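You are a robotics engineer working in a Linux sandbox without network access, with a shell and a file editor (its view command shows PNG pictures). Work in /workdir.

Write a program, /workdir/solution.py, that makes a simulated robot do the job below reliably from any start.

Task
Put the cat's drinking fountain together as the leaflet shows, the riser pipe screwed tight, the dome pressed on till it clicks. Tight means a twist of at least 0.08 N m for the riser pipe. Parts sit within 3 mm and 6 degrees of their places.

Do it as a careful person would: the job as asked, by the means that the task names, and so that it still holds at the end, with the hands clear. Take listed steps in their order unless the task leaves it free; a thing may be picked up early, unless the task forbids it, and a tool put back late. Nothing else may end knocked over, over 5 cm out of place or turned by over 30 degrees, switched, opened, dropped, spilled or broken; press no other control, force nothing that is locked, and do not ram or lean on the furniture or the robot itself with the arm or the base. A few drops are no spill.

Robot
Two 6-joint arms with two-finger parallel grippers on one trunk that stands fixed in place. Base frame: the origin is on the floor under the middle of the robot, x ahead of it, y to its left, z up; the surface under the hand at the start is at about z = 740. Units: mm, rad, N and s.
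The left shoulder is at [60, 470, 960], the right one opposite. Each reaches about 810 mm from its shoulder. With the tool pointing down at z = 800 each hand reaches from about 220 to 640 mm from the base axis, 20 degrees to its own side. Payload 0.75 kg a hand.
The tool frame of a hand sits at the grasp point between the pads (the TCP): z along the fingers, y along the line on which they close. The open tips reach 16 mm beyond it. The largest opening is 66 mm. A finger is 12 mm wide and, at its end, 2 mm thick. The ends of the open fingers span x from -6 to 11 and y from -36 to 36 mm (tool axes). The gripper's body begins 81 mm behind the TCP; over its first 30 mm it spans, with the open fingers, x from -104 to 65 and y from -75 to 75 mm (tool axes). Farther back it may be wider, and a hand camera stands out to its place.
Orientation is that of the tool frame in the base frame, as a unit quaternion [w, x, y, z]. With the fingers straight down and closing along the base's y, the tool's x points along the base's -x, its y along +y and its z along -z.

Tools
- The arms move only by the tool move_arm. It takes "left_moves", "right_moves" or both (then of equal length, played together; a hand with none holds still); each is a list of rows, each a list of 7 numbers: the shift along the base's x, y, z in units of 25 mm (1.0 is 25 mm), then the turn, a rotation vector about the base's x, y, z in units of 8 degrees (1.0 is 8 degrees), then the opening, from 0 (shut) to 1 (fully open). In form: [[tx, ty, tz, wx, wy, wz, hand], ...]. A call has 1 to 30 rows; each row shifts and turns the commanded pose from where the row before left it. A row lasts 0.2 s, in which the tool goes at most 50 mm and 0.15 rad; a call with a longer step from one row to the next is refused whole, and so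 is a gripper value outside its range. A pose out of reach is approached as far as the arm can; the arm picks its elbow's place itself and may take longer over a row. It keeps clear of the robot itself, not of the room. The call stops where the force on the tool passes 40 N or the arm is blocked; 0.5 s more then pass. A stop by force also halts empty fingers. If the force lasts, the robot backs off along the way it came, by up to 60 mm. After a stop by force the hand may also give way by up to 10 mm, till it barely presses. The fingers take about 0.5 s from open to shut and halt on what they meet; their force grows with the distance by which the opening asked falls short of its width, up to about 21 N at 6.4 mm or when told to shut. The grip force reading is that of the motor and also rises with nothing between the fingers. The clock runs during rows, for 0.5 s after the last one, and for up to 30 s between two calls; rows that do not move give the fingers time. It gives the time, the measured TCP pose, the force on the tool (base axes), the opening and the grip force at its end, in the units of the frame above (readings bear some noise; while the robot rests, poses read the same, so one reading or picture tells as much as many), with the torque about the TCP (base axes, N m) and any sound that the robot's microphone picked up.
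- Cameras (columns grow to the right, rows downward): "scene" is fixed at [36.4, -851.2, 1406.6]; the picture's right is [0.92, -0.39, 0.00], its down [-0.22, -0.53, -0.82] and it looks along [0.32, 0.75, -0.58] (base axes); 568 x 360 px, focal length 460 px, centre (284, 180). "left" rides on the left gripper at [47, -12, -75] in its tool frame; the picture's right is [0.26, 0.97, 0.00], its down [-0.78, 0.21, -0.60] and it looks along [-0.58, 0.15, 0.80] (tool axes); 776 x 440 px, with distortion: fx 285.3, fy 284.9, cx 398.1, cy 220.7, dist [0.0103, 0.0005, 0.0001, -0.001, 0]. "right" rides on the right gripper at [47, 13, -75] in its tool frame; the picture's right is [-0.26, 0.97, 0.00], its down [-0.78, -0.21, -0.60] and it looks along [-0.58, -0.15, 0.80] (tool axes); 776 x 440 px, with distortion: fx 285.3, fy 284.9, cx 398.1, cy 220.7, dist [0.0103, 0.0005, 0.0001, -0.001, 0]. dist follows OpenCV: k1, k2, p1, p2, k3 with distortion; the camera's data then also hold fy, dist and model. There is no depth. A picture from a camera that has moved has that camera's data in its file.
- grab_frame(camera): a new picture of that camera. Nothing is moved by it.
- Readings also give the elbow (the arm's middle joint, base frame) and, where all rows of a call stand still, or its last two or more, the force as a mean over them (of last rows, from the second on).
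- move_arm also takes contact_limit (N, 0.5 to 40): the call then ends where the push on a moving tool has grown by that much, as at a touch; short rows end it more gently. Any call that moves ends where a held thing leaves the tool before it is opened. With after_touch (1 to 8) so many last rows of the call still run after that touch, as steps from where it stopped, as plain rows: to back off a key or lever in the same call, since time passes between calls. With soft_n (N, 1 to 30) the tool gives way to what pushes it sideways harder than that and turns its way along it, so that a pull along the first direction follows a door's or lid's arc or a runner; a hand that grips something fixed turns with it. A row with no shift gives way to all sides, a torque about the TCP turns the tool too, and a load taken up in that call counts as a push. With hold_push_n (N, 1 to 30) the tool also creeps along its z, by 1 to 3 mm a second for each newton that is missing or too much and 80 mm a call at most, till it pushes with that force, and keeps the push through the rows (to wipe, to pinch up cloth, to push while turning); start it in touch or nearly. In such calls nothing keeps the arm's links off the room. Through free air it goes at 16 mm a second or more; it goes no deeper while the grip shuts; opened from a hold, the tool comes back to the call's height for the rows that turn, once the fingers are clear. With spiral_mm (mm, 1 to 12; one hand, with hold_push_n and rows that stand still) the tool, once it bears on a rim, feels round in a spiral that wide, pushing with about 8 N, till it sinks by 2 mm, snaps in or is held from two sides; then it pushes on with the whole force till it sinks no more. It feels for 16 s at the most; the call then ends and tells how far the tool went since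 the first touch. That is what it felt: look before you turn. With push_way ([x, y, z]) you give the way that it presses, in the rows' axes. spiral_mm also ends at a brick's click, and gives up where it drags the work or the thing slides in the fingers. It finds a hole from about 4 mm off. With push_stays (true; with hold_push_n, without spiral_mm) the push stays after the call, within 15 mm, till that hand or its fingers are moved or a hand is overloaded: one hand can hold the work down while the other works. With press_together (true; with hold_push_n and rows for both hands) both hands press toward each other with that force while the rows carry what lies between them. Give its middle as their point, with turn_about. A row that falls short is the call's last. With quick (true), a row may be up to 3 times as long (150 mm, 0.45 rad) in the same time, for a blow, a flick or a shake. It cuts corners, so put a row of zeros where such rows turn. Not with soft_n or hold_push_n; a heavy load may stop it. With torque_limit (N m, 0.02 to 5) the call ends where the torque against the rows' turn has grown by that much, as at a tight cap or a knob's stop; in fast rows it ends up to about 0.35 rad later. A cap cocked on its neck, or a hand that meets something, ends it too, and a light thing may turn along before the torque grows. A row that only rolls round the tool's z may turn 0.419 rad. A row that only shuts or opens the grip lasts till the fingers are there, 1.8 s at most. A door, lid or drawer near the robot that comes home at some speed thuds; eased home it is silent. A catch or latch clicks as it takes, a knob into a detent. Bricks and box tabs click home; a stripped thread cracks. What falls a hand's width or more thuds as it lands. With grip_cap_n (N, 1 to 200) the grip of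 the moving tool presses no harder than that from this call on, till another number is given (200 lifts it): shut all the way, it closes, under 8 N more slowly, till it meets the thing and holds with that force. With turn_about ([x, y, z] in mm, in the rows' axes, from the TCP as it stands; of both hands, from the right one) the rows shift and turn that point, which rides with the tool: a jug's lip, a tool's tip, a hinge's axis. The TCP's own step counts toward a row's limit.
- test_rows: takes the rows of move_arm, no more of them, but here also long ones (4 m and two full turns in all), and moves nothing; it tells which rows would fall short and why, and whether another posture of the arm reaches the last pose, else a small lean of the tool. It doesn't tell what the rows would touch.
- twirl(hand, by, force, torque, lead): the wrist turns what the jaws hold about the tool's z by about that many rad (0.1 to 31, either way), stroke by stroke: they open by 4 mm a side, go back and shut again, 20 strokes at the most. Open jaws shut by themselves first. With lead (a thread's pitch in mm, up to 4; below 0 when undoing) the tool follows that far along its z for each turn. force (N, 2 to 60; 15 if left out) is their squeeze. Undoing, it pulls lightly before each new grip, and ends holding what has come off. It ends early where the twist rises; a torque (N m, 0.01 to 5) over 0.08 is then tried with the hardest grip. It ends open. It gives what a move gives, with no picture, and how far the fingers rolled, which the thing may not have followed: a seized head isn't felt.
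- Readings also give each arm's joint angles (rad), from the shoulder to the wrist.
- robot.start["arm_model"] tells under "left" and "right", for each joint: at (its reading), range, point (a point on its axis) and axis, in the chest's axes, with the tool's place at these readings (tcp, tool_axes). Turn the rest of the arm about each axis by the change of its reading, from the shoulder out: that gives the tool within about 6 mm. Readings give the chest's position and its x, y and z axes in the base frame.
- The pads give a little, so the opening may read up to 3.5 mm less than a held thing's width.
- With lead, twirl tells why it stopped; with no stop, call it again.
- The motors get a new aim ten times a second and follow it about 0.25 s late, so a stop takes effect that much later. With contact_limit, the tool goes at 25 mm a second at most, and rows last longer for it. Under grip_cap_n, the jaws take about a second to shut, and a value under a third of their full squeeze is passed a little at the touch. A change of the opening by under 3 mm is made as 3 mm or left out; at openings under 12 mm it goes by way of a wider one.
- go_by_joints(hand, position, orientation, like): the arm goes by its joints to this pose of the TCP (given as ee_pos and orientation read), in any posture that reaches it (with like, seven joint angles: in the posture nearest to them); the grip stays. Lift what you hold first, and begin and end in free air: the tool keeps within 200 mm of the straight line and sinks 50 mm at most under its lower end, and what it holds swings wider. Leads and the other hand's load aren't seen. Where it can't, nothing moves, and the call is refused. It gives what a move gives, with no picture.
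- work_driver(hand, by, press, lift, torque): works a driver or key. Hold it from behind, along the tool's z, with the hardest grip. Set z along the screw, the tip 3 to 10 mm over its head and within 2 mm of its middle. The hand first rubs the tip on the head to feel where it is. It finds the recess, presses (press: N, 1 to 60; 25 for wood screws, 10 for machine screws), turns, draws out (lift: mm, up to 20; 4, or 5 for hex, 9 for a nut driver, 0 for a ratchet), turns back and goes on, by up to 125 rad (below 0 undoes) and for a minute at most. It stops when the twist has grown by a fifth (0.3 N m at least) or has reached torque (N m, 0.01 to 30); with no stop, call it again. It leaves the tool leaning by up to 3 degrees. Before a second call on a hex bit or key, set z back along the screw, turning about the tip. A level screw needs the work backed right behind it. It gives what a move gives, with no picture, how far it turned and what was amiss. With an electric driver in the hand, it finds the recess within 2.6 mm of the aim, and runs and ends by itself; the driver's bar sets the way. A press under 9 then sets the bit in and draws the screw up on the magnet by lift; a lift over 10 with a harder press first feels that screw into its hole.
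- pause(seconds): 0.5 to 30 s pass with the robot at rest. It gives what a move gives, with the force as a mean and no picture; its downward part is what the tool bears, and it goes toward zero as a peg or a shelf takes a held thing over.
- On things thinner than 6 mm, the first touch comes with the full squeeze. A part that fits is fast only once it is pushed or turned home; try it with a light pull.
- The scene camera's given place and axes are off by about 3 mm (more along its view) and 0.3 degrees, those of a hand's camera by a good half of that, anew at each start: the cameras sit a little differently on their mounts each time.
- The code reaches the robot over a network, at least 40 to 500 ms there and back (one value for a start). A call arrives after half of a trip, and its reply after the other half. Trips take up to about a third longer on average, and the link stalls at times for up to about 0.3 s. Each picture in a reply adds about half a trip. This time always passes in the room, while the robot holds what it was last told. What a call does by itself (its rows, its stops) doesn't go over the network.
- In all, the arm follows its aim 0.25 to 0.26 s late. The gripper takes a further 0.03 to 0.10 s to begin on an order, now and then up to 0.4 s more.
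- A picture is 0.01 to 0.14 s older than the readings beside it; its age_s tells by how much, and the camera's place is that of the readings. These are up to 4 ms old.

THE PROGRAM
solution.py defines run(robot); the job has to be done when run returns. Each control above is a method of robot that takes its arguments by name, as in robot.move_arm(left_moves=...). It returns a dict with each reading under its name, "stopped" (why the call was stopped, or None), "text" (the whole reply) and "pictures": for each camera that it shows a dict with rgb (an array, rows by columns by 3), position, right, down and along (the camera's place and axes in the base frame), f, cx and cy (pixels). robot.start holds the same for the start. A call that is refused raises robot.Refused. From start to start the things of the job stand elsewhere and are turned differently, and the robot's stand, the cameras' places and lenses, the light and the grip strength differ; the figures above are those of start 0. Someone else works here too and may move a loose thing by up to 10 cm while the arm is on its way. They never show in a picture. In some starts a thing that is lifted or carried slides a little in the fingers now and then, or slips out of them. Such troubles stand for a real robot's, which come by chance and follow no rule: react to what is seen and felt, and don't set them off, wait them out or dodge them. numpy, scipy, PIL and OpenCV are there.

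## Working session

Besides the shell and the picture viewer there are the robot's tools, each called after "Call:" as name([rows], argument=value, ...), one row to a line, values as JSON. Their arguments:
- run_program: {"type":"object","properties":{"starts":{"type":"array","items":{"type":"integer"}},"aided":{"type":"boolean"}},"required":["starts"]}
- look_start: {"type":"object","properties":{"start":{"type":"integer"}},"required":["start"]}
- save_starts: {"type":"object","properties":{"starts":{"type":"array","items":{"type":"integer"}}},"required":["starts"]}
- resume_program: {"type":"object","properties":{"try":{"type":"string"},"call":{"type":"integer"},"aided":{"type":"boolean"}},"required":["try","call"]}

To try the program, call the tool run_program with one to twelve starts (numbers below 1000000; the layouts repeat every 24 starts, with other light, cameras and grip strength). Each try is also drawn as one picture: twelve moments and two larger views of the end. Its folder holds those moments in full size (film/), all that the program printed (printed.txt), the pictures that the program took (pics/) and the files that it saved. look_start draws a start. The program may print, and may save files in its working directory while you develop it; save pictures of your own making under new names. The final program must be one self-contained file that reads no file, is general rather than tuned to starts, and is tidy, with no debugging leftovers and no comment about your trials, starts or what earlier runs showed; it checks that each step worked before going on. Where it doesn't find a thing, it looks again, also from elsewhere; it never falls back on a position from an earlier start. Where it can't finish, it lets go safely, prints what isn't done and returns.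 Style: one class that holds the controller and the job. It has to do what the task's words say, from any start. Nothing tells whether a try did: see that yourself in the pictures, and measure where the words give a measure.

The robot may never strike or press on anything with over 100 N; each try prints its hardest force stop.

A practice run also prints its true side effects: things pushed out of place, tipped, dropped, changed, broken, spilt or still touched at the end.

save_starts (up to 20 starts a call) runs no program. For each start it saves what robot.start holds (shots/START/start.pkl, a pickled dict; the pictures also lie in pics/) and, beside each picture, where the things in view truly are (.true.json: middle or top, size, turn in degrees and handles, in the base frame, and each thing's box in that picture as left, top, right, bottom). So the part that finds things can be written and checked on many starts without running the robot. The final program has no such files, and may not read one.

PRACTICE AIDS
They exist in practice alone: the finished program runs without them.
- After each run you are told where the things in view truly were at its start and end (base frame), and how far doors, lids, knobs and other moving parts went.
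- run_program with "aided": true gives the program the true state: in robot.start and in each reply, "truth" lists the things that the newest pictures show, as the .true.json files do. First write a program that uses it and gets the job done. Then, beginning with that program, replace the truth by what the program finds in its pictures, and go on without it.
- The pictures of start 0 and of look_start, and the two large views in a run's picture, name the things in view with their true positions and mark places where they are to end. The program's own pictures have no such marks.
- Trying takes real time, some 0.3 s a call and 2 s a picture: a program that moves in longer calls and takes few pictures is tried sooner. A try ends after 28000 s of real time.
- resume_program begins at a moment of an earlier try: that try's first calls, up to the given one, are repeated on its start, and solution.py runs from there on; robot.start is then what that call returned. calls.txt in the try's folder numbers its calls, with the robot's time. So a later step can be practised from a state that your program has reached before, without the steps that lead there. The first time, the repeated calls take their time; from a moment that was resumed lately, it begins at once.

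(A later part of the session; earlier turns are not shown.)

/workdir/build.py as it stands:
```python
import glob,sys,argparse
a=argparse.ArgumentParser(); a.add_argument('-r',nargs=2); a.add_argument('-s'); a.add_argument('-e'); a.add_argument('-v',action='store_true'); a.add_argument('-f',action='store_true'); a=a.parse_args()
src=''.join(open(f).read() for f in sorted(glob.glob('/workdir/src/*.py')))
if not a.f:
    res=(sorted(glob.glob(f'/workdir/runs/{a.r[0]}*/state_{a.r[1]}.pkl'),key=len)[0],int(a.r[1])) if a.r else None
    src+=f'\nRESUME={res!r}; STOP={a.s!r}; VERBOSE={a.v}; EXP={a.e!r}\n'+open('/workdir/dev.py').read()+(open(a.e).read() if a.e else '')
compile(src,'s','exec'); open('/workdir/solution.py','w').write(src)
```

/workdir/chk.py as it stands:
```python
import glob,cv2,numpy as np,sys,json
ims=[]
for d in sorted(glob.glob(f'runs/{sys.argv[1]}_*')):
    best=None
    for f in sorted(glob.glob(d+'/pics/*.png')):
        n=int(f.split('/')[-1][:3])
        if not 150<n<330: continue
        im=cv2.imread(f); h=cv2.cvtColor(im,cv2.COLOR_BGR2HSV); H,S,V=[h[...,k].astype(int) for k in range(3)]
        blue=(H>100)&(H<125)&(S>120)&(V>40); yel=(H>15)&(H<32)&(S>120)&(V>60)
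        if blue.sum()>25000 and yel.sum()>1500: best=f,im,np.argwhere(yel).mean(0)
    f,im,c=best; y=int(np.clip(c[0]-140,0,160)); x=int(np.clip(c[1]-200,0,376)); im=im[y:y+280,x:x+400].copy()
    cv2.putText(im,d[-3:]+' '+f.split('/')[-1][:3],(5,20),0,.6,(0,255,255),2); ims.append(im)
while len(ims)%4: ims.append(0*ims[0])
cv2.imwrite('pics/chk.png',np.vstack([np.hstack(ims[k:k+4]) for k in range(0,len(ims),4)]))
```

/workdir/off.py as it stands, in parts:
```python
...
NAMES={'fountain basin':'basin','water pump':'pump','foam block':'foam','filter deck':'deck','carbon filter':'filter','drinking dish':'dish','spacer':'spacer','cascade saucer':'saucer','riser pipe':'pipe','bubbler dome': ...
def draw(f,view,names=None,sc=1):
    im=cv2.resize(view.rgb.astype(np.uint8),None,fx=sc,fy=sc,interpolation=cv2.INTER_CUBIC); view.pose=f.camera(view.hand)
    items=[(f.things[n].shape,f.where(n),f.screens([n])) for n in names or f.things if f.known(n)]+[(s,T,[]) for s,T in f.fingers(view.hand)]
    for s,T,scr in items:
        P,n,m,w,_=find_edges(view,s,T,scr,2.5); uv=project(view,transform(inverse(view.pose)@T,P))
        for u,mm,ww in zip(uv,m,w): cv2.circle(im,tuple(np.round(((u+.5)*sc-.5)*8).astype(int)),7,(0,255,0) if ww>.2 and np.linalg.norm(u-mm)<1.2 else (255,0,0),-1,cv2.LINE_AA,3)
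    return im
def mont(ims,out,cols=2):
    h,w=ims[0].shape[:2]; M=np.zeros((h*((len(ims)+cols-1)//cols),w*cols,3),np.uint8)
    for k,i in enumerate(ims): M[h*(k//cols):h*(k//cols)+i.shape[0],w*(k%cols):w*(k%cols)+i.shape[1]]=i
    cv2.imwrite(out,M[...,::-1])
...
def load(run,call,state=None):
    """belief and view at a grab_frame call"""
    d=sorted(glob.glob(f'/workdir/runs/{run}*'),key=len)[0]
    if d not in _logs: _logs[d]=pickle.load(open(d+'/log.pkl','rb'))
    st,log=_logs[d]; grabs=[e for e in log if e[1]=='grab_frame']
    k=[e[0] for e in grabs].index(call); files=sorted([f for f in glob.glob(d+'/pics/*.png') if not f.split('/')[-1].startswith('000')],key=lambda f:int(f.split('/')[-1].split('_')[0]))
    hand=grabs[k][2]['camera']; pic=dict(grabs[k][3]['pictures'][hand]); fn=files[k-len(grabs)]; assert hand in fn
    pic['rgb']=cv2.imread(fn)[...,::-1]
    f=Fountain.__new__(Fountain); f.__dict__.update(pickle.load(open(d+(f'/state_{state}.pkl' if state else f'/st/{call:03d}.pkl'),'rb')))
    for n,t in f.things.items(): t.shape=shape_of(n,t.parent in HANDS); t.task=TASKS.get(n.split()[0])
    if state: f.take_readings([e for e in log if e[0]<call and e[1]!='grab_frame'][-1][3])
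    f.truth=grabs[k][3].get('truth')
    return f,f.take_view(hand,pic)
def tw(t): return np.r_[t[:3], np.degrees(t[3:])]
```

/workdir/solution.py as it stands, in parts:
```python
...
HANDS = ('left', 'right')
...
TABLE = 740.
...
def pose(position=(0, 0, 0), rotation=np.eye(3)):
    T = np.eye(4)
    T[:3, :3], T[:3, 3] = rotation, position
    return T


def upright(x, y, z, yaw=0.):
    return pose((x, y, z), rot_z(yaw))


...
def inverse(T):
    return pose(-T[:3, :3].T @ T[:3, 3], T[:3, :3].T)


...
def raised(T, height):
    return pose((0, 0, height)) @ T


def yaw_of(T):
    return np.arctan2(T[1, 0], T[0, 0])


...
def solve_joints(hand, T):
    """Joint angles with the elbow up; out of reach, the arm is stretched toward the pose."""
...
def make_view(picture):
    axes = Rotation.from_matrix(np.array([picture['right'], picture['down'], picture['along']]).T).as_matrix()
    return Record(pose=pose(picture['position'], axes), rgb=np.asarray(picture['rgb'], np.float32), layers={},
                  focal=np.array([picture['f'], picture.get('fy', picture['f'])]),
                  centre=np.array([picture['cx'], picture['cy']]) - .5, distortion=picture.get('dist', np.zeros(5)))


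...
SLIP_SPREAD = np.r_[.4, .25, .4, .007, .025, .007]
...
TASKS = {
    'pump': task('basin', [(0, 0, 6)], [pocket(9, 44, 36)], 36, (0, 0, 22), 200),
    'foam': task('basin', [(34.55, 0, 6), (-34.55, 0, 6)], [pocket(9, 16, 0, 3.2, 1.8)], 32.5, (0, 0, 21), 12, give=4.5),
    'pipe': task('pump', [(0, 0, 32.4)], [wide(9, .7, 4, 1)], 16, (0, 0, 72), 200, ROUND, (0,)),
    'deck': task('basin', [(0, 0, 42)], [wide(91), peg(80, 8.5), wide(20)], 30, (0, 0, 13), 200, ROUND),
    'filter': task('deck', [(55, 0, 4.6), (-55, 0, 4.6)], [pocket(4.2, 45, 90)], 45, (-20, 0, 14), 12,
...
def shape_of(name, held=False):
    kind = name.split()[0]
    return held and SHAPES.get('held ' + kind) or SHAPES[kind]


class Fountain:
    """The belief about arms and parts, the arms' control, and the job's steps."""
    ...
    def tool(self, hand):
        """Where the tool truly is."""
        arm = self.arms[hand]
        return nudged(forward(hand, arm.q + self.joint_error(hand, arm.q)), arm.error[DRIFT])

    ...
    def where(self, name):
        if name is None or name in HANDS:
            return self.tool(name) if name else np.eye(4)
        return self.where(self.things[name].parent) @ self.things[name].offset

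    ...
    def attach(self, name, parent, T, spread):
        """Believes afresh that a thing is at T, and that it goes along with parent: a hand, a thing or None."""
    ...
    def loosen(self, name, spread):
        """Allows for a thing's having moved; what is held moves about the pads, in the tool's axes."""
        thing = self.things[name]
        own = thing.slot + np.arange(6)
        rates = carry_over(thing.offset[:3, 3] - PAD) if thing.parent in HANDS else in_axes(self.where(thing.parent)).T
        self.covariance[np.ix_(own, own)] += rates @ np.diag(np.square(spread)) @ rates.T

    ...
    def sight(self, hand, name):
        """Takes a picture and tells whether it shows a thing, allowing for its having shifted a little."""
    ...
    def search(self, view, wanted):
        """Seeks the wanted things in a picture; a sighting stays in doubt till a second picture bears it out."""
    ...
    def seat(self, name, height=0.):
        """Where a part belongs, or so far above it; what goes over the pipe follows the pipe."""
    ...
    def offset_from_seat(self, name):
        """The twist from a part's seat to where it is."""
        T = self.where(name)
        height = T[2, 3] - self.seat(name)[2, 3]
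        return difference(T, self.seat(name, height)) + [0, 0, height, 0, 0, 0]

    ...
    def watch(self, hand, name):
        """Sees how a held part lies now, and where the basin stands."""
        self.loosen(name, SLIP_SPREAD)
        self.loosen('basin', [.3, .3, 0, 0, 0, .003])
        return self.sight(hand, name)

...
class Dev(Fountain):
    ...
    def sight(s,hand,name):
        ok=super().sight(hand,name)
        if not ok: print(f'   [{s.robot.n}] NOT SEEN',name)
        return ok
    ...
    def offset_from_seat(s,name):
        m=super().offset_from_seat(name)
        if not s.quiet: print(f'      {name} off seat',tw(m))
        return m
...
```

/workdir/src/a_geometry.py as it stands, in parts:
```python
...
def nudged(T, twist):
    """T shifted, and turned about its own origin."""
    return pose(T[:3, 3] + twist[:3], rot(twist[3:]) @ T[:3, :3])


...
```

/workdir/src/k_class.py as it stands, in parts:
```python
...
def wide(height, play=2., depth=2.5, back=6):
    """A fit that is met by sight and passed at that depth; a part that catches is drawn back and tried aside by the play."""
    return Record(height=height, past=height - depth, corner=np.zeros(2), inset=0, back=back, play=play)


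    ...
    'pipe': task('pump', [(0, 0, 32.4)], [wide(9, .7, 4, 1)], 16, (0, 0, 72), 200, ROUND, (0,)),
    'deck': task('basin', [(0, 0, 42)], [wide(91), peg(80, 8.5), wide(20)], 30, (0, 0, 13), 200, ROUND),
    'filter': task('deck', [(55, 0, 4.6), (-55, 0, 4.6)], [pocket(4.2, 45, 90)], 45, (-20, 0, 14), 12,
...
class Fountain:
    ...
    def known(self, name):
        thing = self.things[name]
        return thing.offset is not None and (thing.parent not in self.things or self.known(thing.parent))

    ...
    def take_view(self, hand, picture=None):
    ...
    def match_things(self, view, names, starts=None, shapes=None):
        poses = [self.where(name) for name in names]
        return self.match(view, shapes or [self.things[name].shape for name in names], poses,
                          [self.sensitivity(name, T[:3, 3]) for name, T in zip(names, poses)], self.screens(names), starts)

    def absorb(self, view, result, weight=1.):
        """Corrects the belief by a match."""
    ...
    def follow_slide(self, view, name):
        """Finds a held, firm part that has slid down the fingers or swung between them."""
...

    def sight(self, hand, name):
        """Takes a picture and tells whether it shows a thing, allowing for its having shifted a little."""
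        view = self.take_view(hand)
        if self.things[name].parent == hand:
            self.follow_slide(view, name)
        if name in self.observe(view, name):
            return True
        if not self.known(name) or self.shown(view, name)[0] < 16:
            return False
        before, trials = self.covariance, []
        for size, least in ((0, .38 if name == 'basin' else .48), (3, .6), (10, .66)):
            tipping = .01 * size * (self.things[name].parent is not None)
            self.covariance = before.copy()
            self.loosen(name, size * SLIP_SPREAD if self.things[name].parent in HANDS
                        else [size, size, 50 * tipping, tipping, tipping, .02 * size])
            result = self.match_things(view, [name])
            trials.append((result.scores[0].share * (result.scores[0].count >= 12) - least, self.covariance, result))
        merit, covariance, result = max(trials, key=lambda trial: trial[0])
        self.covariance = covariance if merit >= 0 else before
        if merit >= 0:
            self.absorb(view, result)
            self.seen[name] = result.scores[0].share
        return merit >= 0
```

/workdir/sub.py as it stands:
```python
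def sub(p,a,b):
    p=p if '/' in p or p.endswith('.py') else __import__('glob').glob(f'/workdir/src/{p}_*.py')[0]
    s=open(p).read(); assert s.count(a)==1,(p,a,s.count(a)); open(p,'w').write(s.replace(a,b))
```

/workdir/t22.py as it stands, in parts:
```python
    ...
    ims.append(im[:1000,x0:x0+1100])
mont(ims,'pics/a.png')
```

```bash
cd /workdir; python build.py -f; md5sum solution.py; ls runs/051_start124/state_*; grep -n '===' runs/051_start124/log.txt; cat > t40.py <<'E'
from off import *
import re
d='runs/051_start124/'; call=int(re.search(r'=== deck at call (\d+)',open(d+'log.txt').read())[1])
f=Fountain.__new__(Fountain); f.__dict__.update(pickle.load(open(d+f'state_{call}.pkl','rb')))
for n,t in f.things.items(): t.shape=shape_of(n,t.parent in HANDS); t.task=TASKS.get(n.split()[0])
b=f.where('basin'); f.attach('basin',None,upright(332,-12,TABLE,np.radians(-9)+np.pi*round(yaw_of(b)/np.pi)),[4,4,.1,.002,.002,.03])
class R:
    def grab_frame(s,camera):
        p=json.load(open(f'runs/050_start124/pics/{s.n}_{camera}.json')); p['rgb']=cv2.imread(f'runs/050_start124/pics/{s.n}_{camera}.png')[...,::-1]
        f.arms[camera].read=solve_joints(camera,make_view(p).pose@inverse(f.arms[camera].mount))-f.arms[camera].read_bias
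        return {'pictures':{camera:p}}
f.robot=R(); ims=[]
tv=f.take_view
def take(h,p=None): f.v=tv(h,p); return f.v
f.take_view=take
def step(n,hand,name,gap,how=None):
    f.robot.n=n; f.arms[hand].gap=gap
    if how=='watch': ok=f.watch(hand,name)
    else:
        if how is not None: f.loosen(name,how)
        ok=f.sight(hand,name)
    print(n,name,ok,{k:round(float(v),2) for k,v in f.seen.items()},'off',tw(f.offset_from_seat('deck')) if f.things['deck'].seat is not None else '', 'tool',f.tool(hand)[:3,3],'basin',f.where('basin')[:2,3],round(np.degrees(yaw_of(f.where('basin'))),1))
    im=draw(f,f.v); cv2.putText(im,str(n),(5,20),0,.7,(255,255,0),2); ims.append(cv2.resize(im,(582,330),interpolation=cv2.INTER_AREA))
step(287,'left','pipe',66)
step(289,'left','deck',66,[1,1,0,0,0,.01]); step(291,'left','deck',46,[.5,.5,0,0,0,.005])
held=inverse(raised(f.tool('left'),-14))@f.where('deck'); held[1,3]=0
f.attach('deck','left',f.tool('left')@held,[1,1,1,.015,.015,.015])
step(298,'left','deck',28.9); f.things['deck'].seat=upright(0,0,42,0); step(301,'left','deck',28.9,'watch')
if abs(f.offset_from_seat('deck')[5])>1.5: f.things['deck'].seat=upright(0,0,42,np.pi)
for n,how in ((303,.6*SLIP_SPREAD),(305,.6*SLIP_SPREAD),(307,'watch'),(310,'watch'),(315,'watch'),(317,.6*SLIP_SPREAD),(320,'watch')): step(n,'left','deck',28.9,how if not isinstance(how,str) else 'watch') if isinstance(how,str) else (f.loosen('deck',how),step(n,'left','deck',28.9))
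T=f.seat('deck',0); f.attach('deck','basin',T,[1,1,1,.02,.02,.02])
step(325,'left','deck',66); step(327,'left','deck',66); f.loosen('basin',[5,5,0,0,0,.02]); step(331,'right','pipe',66); step(334,'right','deck',66)
mont(ims[:1]+ims[3:5]+ims[7:],'pics/a.png',3)
E
sed -i "s/if how=='watch'/if isinstance(how,str)/" t40.py; OMP_NUM_THREADS=1 python t40.py
```

```text
32652b2dd8c81457d6f5e942ba65abef  solution.py
runs/051_start124/state_101.pkl
runs/051_start124/state_115.pkl
runs/051_start124/state_127.pkl
runs/051_start124/state_18.pkl
runs/051_start124/state_261.pkl
runs/051_start124/state_274.pkl
runs/051_start124/state_298.pkl
runs/051_start124/state_32.pkl
runs/051_start124/state_49.pkl
runs/051_start124/state_65.pkl
runs/051_start124/state_74.pkl
runs/051_start124/state_90.pkl
77:=== basin at call 18, t 52.1
99:=== pump at call 32, t 83.3
138:=== put pump at call 49, t 117.2
197:=== foam 1 at call 65, t 146.3
217:=== put foam 1 at call 74, t 163.9
250:=== foam 2 at call 90, t 192.0
271:=== put foam 2 at call 101, t 212.5
302:=== pipe at call 115, t 237.5
325:=== put pipe at call 127, t 263.1
432:=== deck at call 261, t 500.3
465:=== put deck at call 274, t 529.2
585:=== filter 1 at call 298, t 576.2
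589:=== end at call 298, t 576.2
287 pipe True {'basin': 0.68, 'saucer': 0.98, 'pipe': 0.94, 'foam 1': 1.0} off  tool [334.4 -10.7 903.8] basin [333.2 -10.5] -7.9
289 deck True {'deck': 0.93} off  tool [652.7 208.5 812.5] basin [333.2 -10.5] -7.9
291 deck True {'deck': 0.82} off  tool [654.4 209.5 781.9] basin [333.2 -10.5] -7.9
298 deck True {'deck': 0.76} off  tool [652.2 209.4 815.9] basin [333.2 -10.5] -7.9
301 deck True {'deck': 0.72} off [  2.6   1.2 111.   -0.6   0.7 179.6] tool [336.2  -7.9 916.8] basin [333.2 -10.5] -7.9
303 deck True {'deck': 0.73, 'saucer': 0.91} off [-0.4  1.8 93.7  0.1  0.2 -0.4] tool [333.5  -7.6 899.6] basin [333.2 -10.5] -7.9
305 deck True {'deck': 0.74} off [ 1.  -0.4 98.7 -0.2 -0.1 -0.6] tool [334.8  -9.7 904.6] basin [333.2 -10.5] -7.9
307 deck True {'deck': 0.73, 'saucer': 0.96} off [ 1.5 -0.1 82.9 -0.2 -0.3 -0.4] tool [335.2  -9.4 888.7] basin [333.2 -10.5] -7.9
310 deck True {'deck': 0.77} off [-0.7  0.8 86.5 -5.8 -4.2 -0.8] tool [331.3  -6.1 892.1] basin [333.2 -10.5] -7.9
315 deck True {'deck': 0.72} off [ 0.9 -0.1 71.3 -0.1 -0.3 -0.3] tool [334.6  -9.4 877.2] basin [333.2 -10.5] -7.9
317 deck True {'deck': 0.68} off [ 1.2 -0.8 26.5 -0.2 -0.4 -0.3] tool [334.8 -10.2 832.4] basin [333.2 -10.5] -7.9
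320 deck True {'deck': 0.67} off [ 2.1 -2.1 15.6 -0.6 -2.  -0.9] tool [335.4 -11.4 821.2] basin [333.2 -10.5] -7.9
325 deck True {'basin': 0.77, 'deck': 0.95, 'pipe': 0.99} off [ 0.6 -0.2  0.6  0.2  0.  -1.1] tool [338.4 -13.7 878.2] basin [333.2 -11.4] -8.3
327 deck True {'basin': 0.69, 'deck': 1.0, 'saucer': 0.98, 'pipe': 0.98} off [ 0.6 -0.2  0.6  0.4  0.  -1. ] tool [338.9 -14.5 920. ] basin [333.1 -11. ] -8.3
331 pipe True {'basin': 0.81, 'deck': 0.98, 'filter 1': 1.0, 'filter 2': 0.96, 'pipe': 1.0} off [ 0.5 -0.3  0.6  0.3  0.  -0.9] tool [335.6  -8.3 905.1] basin [334.2 -11.3] -8.2
334 deck True {'basin': 0.94, 'deck': 0.97, 'filter 1': 1.0, 'pipe': 0.95} off [ 0.5 -0.2  0.7  0.2 -0.  -0.6] tool [339.8 -10.4 866.7] basin [334.1 -11.4] -8.4
```

```bash
cd /workdir; python - <<'E'
from sub import sub
sub('k','''    def sight(self, hand, name):
        """Takes a picture and tells whether it shows a thing, allowing for its having shifted a little."""
        view = self.take_view(hand)
        if self.things[name].parent == hand:
            self.follow_slide(view, name)
''','''    def follow_drop(self, view, name):
        """Takes a part that was let go to be on its seat, if that fits the picture plainly better."""
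        thing = self.things[name]
        least = max(self.match_things(view, [name]).scores[0].share + .1, .8)
        if least > 1:
            return
        before = thing.offset, self.covariance.copy()
        self.attach(name, thing.parent, self.seat(name), [1, 1, 1, .02, .02, .02])
        score = self.match_things(view, [name]).scores[0]
        if score.count < 30 or score.share < least:
            thing.offset, self.covariance = before

    def sight(self, hand, name):
        """Takes a picture and tells whether it shows a thing, allowing for its having shifted a little."""
        view = self.take_view(hand)
        if self.things[name].parent == hand:
            self.follow_slide(view, name)
        elif self.things[name].parent in self.things and self.known(name) and name not in self.done:
            self.follow_drop(view, name)
''')
E
python - <<'E'
s=open('/workdir/t40.py').read()
head=s[:s.index("T=f.seat('deck',0)")]
open('/workdir/t41.py','w').write(head+'''
import copy
rng=np.random.default_rng(1); draw=lambda *a: np.zeros((440,776,3),np.uint8)
def snap(): return copy.deepcopy(f.arms),{n:(t.parent,None if t.offset is None else t.offset.copy(),t.shape) for n,t in f.things.items()},f.covariance.copy()
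def rest(S):
    f.arms=copy.deepcopy(S[0]); f.covariance=S[2].copy()
    for n,(p,o,sh) in S[1].items(): t=f.things[n]; t.parent,t.offset,t.shape=p,None if o is None else o.copy(),sh
S=snap(); fd=f.follow_drop
for k in range(16):
    e=rng.normal(size=6)*np.r_[2,2,4,.04,.04,.02]*(1+k//8); e[2]=abs(e[2]); out=[]
    for use in (0,1):
        rest(S); f.follow_drop=fd if use else lambda *a: None
        f.attach('deck','basin',nudged(f.seat('deck'),e),[1,1,1,.02,.02,.02]); f.arms['left'].gap=66
        for n in (325,327):
            f.robot.n=n; ok=f.sight('left','deck')
        out.append(f"{ok} {f.seen.get('deck',0):.2f} {tw(f.offset_from_seat('deck'))}")
    print(tw(e),'| old',out[0],'| new',out[1])
''')
E
OMP_NUM_THREADS=1 python t41.py | tail -16
```

```text
[ 0.7  1.6  1.3 -3.   2.1  0.5] | old True 1.00 [ 0.8  0.1  1.   0.2  0.1 -1. ] | new True 1.00 [ 0.8  0.1  1.   0.2  0.1 -1. ]
[-1.1  1.2  1.5  0.7  0.1  0.6] | old True 1.00 [ 0.7 -0.1  0.9  0.4  0.  -0.9] | new True 1.00 [ 0.7 -0.1  0.9  0.4  0.  -0.9]
[-1.5 -0.3  1.9  1.4  0.1 -0.3] | old True 0.99 [ 0.4 -0.3  0.7  0.4  0.  -1.4] | new True 0.99 [ 0.4 -0.3  0.7  0.4  0.  -1.4]
[-1.6 -0.5  0.  -0.6  3.   1.2] | old True 1.00 [ 0.4 -0.5  0.5  0.3  0.1 -1.2] | new True 1.00 [ 0.4 -0.5  0.5  0.3  0.1 -1.2]
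[-5.4 -3.8  0.7 -1.   0.5  0.2] | old True 0.99 [ 0.5 -0.4  0.5  0.4  0.1 -1.6] | new True 1.00 [ 0.6 -0.2  0.6  0.4  0.  -1. ]
[ 4.2 -2.2  1.5  4.7  1.5  0.8] | old True 0.99 [ 0.9 -0.1  1.   0.6  0.1 -1.2] | new True 0.99 [ 0.9 -0.1  1.   0.6  0.1 -1.2]
[-1.  -3.3  0.7  0.2 -2.8 -0.8] | old True 0.99 [ 0.3 -0.6  0.4  0.4 -0.1 -1.3] | new True 0.99 [ 0.3 -0.6  0.4  0.4 -0.1 -1.3]
[-0.1 -1.9  0.4  0.2  0.1 -0.6] | old True 0.99 [ 0.4 -0.5  0.5  0.4  0.1 -1.4] | new True 0.99 [ 0.4 -0.5  0.5  0.4  0.1 -1.4]
[ 2.4  3.6  2.6 -3.8  3.4 -1.1] | old True 1.00 [ 1.1  0.5  1.3  0.2  0.2 -1.6] | new True 1.00 [ 1.1  0.5  1.3  0.2  0.2 -1.6]
[ 3.5 -4.3  7.3 -0.1 -5.7 -0.7] | old True 0.99 [ 0.6 -0.2  0.9  0.4  0.  -1.6] | new True 1.00 [ 0.6 -0.2  0.6  0.4  0.  -1. ]
[ 0.2  1.1  7.9 -5.1  0.9 -1.1] | old True 1.00 [ 0.8  0.3  1.6 -0.2  0.3 -1.6] | new True 1.00 [ 0.6 -0.2  0.6  0.4  0.  -1. ]
[ 0.9  3.  13.2  1.2  5.6 -0.7] | old False 0.00 [ 1.1  3.6 13.2  1.2  5.6 -0.7] | new True 1.00 [ 0.6 -0.2  0.6  0.4  0.  -1. ]
[-3.2  3.   2.   4.1 -1.6 -3.4] | old True 0.99 [ 0.7  0.2  0.9  0.6 -0.1 -2.1] | new True 0.99 [ 0.7  0.2  0.9  0.6 -0.1 -2.1]
[-0.4 -1.8  6.2  0.9 -7.5 -2.7] | old True 0.99 [ 0.8  0.1  1.8  0.8 -0.4 -1.3] | new True 1.00 [ 0.6 -0.2  0.6  0.4  0.  -1. ]
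[ 3.5  2.7  5.1 -0.   2.   1.1] | old True 1.00 [ 1.1  0.4  1.6  0.4  0.2 -1.4] | new True 1.00 [ 1.1  0.4  1.6  0.4  0.2 -1.4]
[ 3.5  1.   0.8 -1.2  4.8 -5.2] | old True 1.00 [ 0.9  0.1  0.9  0.3  0.3 -2.1] | new True 1.00 [ 0.6 -0.2  0.6  0.4  0.  -1. ]
```

```bash
cd /workdir; python - <<'E'
from sub import sub
sub('q' if 'wide(20)' in open('src/q_parts.py').read() else 'k','wide(20)]','wide(20, depth=8)]')
E
grep -n "'deck': task" src/k_class.py; nproc; cat > t42.py <<'E'
from off import *
import os,re
from multiprocessing import Pool
def one(d):
    out=[]; n=0; run=d.split('/')[-1]
    for fn in sorted(glob.glob(d+'/st/*.pkl')):
        s=pickle.load(open(fn,'rb')); call=int(fn[-7:-4])
        names=[k for k,t in s['things'].items() if t.parent in s['things'] and k not in s['done'] and t.offset is not None and t.seat is not None]
        for name in names:
            try: f,v=load(run,call)
            except Exception as e: continue
            if not f.known(name): continue
            n+=1; a=f.things[name].offset.copy(); s0=f.match_things(v,[name]).scores[0]; m0=f.offset_from_seat(name)
            f.follow_drop(v,name)
            if not np.allclose(a,f.things[name].offset):
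                r=f.match_things(v,[name]); f.absorb(v,r)
                ts=[t for t in f.truth or [] if NAMES.get(t['name'])==name.split()[0]]
                t=min(ts,key=lambda t:np.hypot(*(f.where(name)[:2,3]-t['centre'][:2]))) if ts else None
                out.append(f"{run} {call} {name} {s0.share:.2f}->{r.scores[0].share:.2f}/{r.scores[0].count} {tw(m0)} -> {tw(f.offset_from_seat(name))} truth {t and (t['foot_top_z'][0],t['tilt'])}")
    return n,out
if __name__=='__main__':
    ds=[d for r in sys.argv[1:] for d in sorted(glob.glob(f'/workdir/runs/{r}_*')) if os.path.exists(d+'/log.pkl')]
    R=Pool(os.cpu_count()).map(one,ds); print(len(ds),sum(r[0] for r in R),'views')
    for r in R:
        for l in r[1]: print(l)
E
OMP_NUM_THREADS=1 timeout 560 python t42.py 043 044 045 046 047 048 2>&1 | tail -50 | cut -c1-200
```

```text
54:    'deck': task('basin', [(0, 0, 42)], [wide(91), peg(80, 8.5), wide(20, depth=8)], 30, (0, 0, 13), 200, ROUND),
2
38 695 views
045_start90 356 spacer 0.74->0.96/45 [ 0.3 -0.4 -0.7  0.  -0.1  0.1] -> [ 0.2 -0.1 -0.5 -0.3  0.1  0.1] truth (822.0, 0)
```

```bash
cd /workdir; python build.py -f; python lint.py; md5sum solution.py; cp solution.py old/final_2.py; diff old/final_1.py solution.py | head -40
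python - <<'E'
s=open('/workdir/chk.py').read()
s=s.replace("if not 150<n<330: continue","if not 100<n<520: continue")
s=s.replace("if blue.sum()>25000 and yel.sum()>1500: best=f,im,np.argwhere(yel).mean(0)",
"""ora=(H>4)&(H<14)&(S>160)&(V>90)
        k,_,st,_=cv2.connectedComponentsWithStats(cv2.morphologyEx(yel.astype(np.uint8),cv2.MORPH_OPEN,np.ones((5,5))))
        big=np.sort(st[1:,4])[::-1]
        if blue.sum()>25000 and ora.sum()>1500 and len(big)>1 and big[1]>350 and (best is None or big[1]>.6*best[3]): best=f,im,np.argwhere(yel).mean(0),big[1]""")
s=s.replace("    f,im,c=best;","    if best is None: print('none for',d); continue\n    f,im,c,_=best;")
open('/workdir/chk.py','w').write(s)
E
python chk.py 050
```

```text
long make_shapes 56
long fit 36
['SAG = np.array([0, 2.3, 1.8, 7, 7, 0]) / 1000               # rad per N m of weight', 'COMPLIANCE = np.array([9, 9.5, 10, 7, 25, 73]) / 1000       # rad per N m in the force readings', 'SLACK = np.array([4.5, 12, 9, 2.7, 2.4, 6.5]) / 1000        # lead of the command at which a joint slips', 'SCATTER = np.array([2.5, 3, 5, 3, 4, 4]) / 1000             # how far from its aim a joint comes to rest', "# An arm's error: joint offsets, their give under load, the camera's mount, and a rest that depends on the posture.", 'FIRST_WEIGHT, FAR_WEIGHT = .03, .1      # what a first sighting, and a later one from afar, count for', "PITCH, TIGHT, BEARING = 1.5, .08, 2.5   # the pipe's thread in mm, its least twist in N m, the push on it in N", "PAD = np.array([3.8, 0, 10.])           # where the fingers grip, in the tool's axes"]
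9a9a802bd1e7db495c38ab41a0366c5e  solution.py
639c639
<     'deck': task('basin', [(0, 0, 42)], [wide(91), peg(80, 8.5), wide(20)], 30, (0, 0, 13), 200, ROUND),
---
>     'deck': task('basin', [(0, 0, 42)], [wide(91), peg(80, 8.5), wide(20, depth=8)], 30, (0, 0, 13), 200, ROUND),
920a921,932
>     def follow_drop(self, view, name):
>         """Takes a part that was let go to be on its seat, if that fits the picture plainly better."""
>         thing = self.things[name]
>         least = max(self.match_things(view, [name]).scores[0].share + .1, .8)
>         if least > 1:
>             return
>         before = thing.offset, self.covariance.copy()
>         self.attach(name, thing.parent, self.seat(name), [1, 1, 1, .02, .02, .02])
>         score = self.match_things(view, [name]).scores[0]
>         if score.count < 30 or score.share < least:
>             thing.offset, self.covariance = before
> 
925a938,939
>         elif self.things[name].parent in self.things and self.known(name) and name not in self.done:
>             self.follow_drop(view, name)
none for runs/050_start131
```

View /workdir/pics/chk.png

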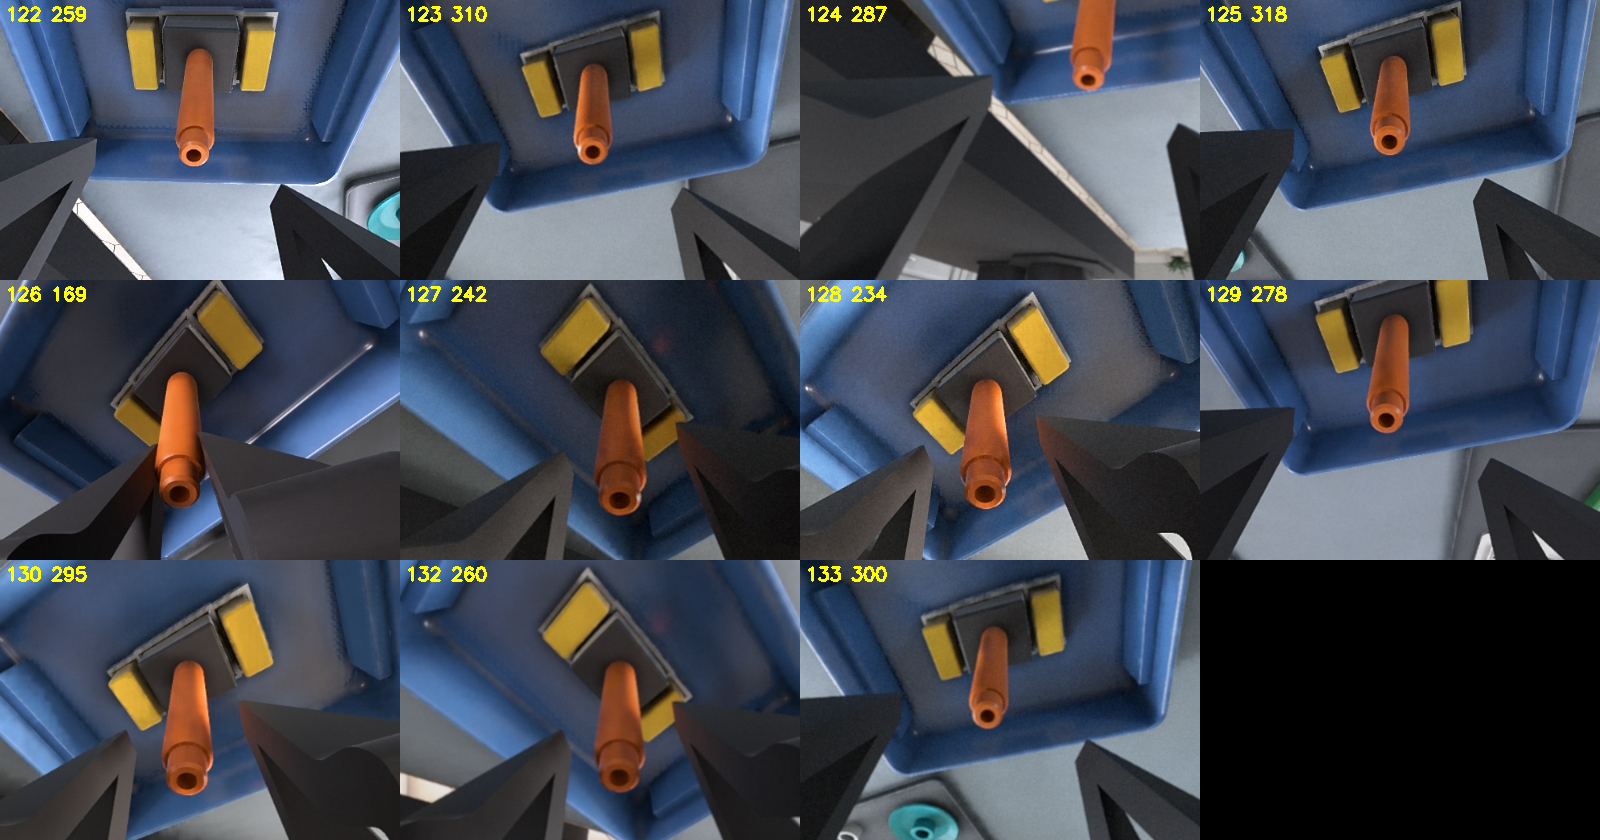

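```bash
cd /workdir; python - <<'E'
import glob,cv2,numpy as np
fs=[f for f in sorted(glob.glob('runs/050_start131/pics/*.png')) if 185<int(f.split('/')[-1][:3])<335][::3][:9]
ims=[]
for f in fs:
    im=cv2.resize(cv2.imread(f),(517,293)); cv2.putText(im,f.split('/')[-1],(5,20),0,.6,(0,255,255),2); ims.append(im)
while len(ims)%3: ims.append(0*ims[0])
cv2.imwrite('pics/a.png',np.vstack([np.hstack(ims[k:k+3]) for k in range(0,len(ims),3)]))
E
```

```text
(no output)
```

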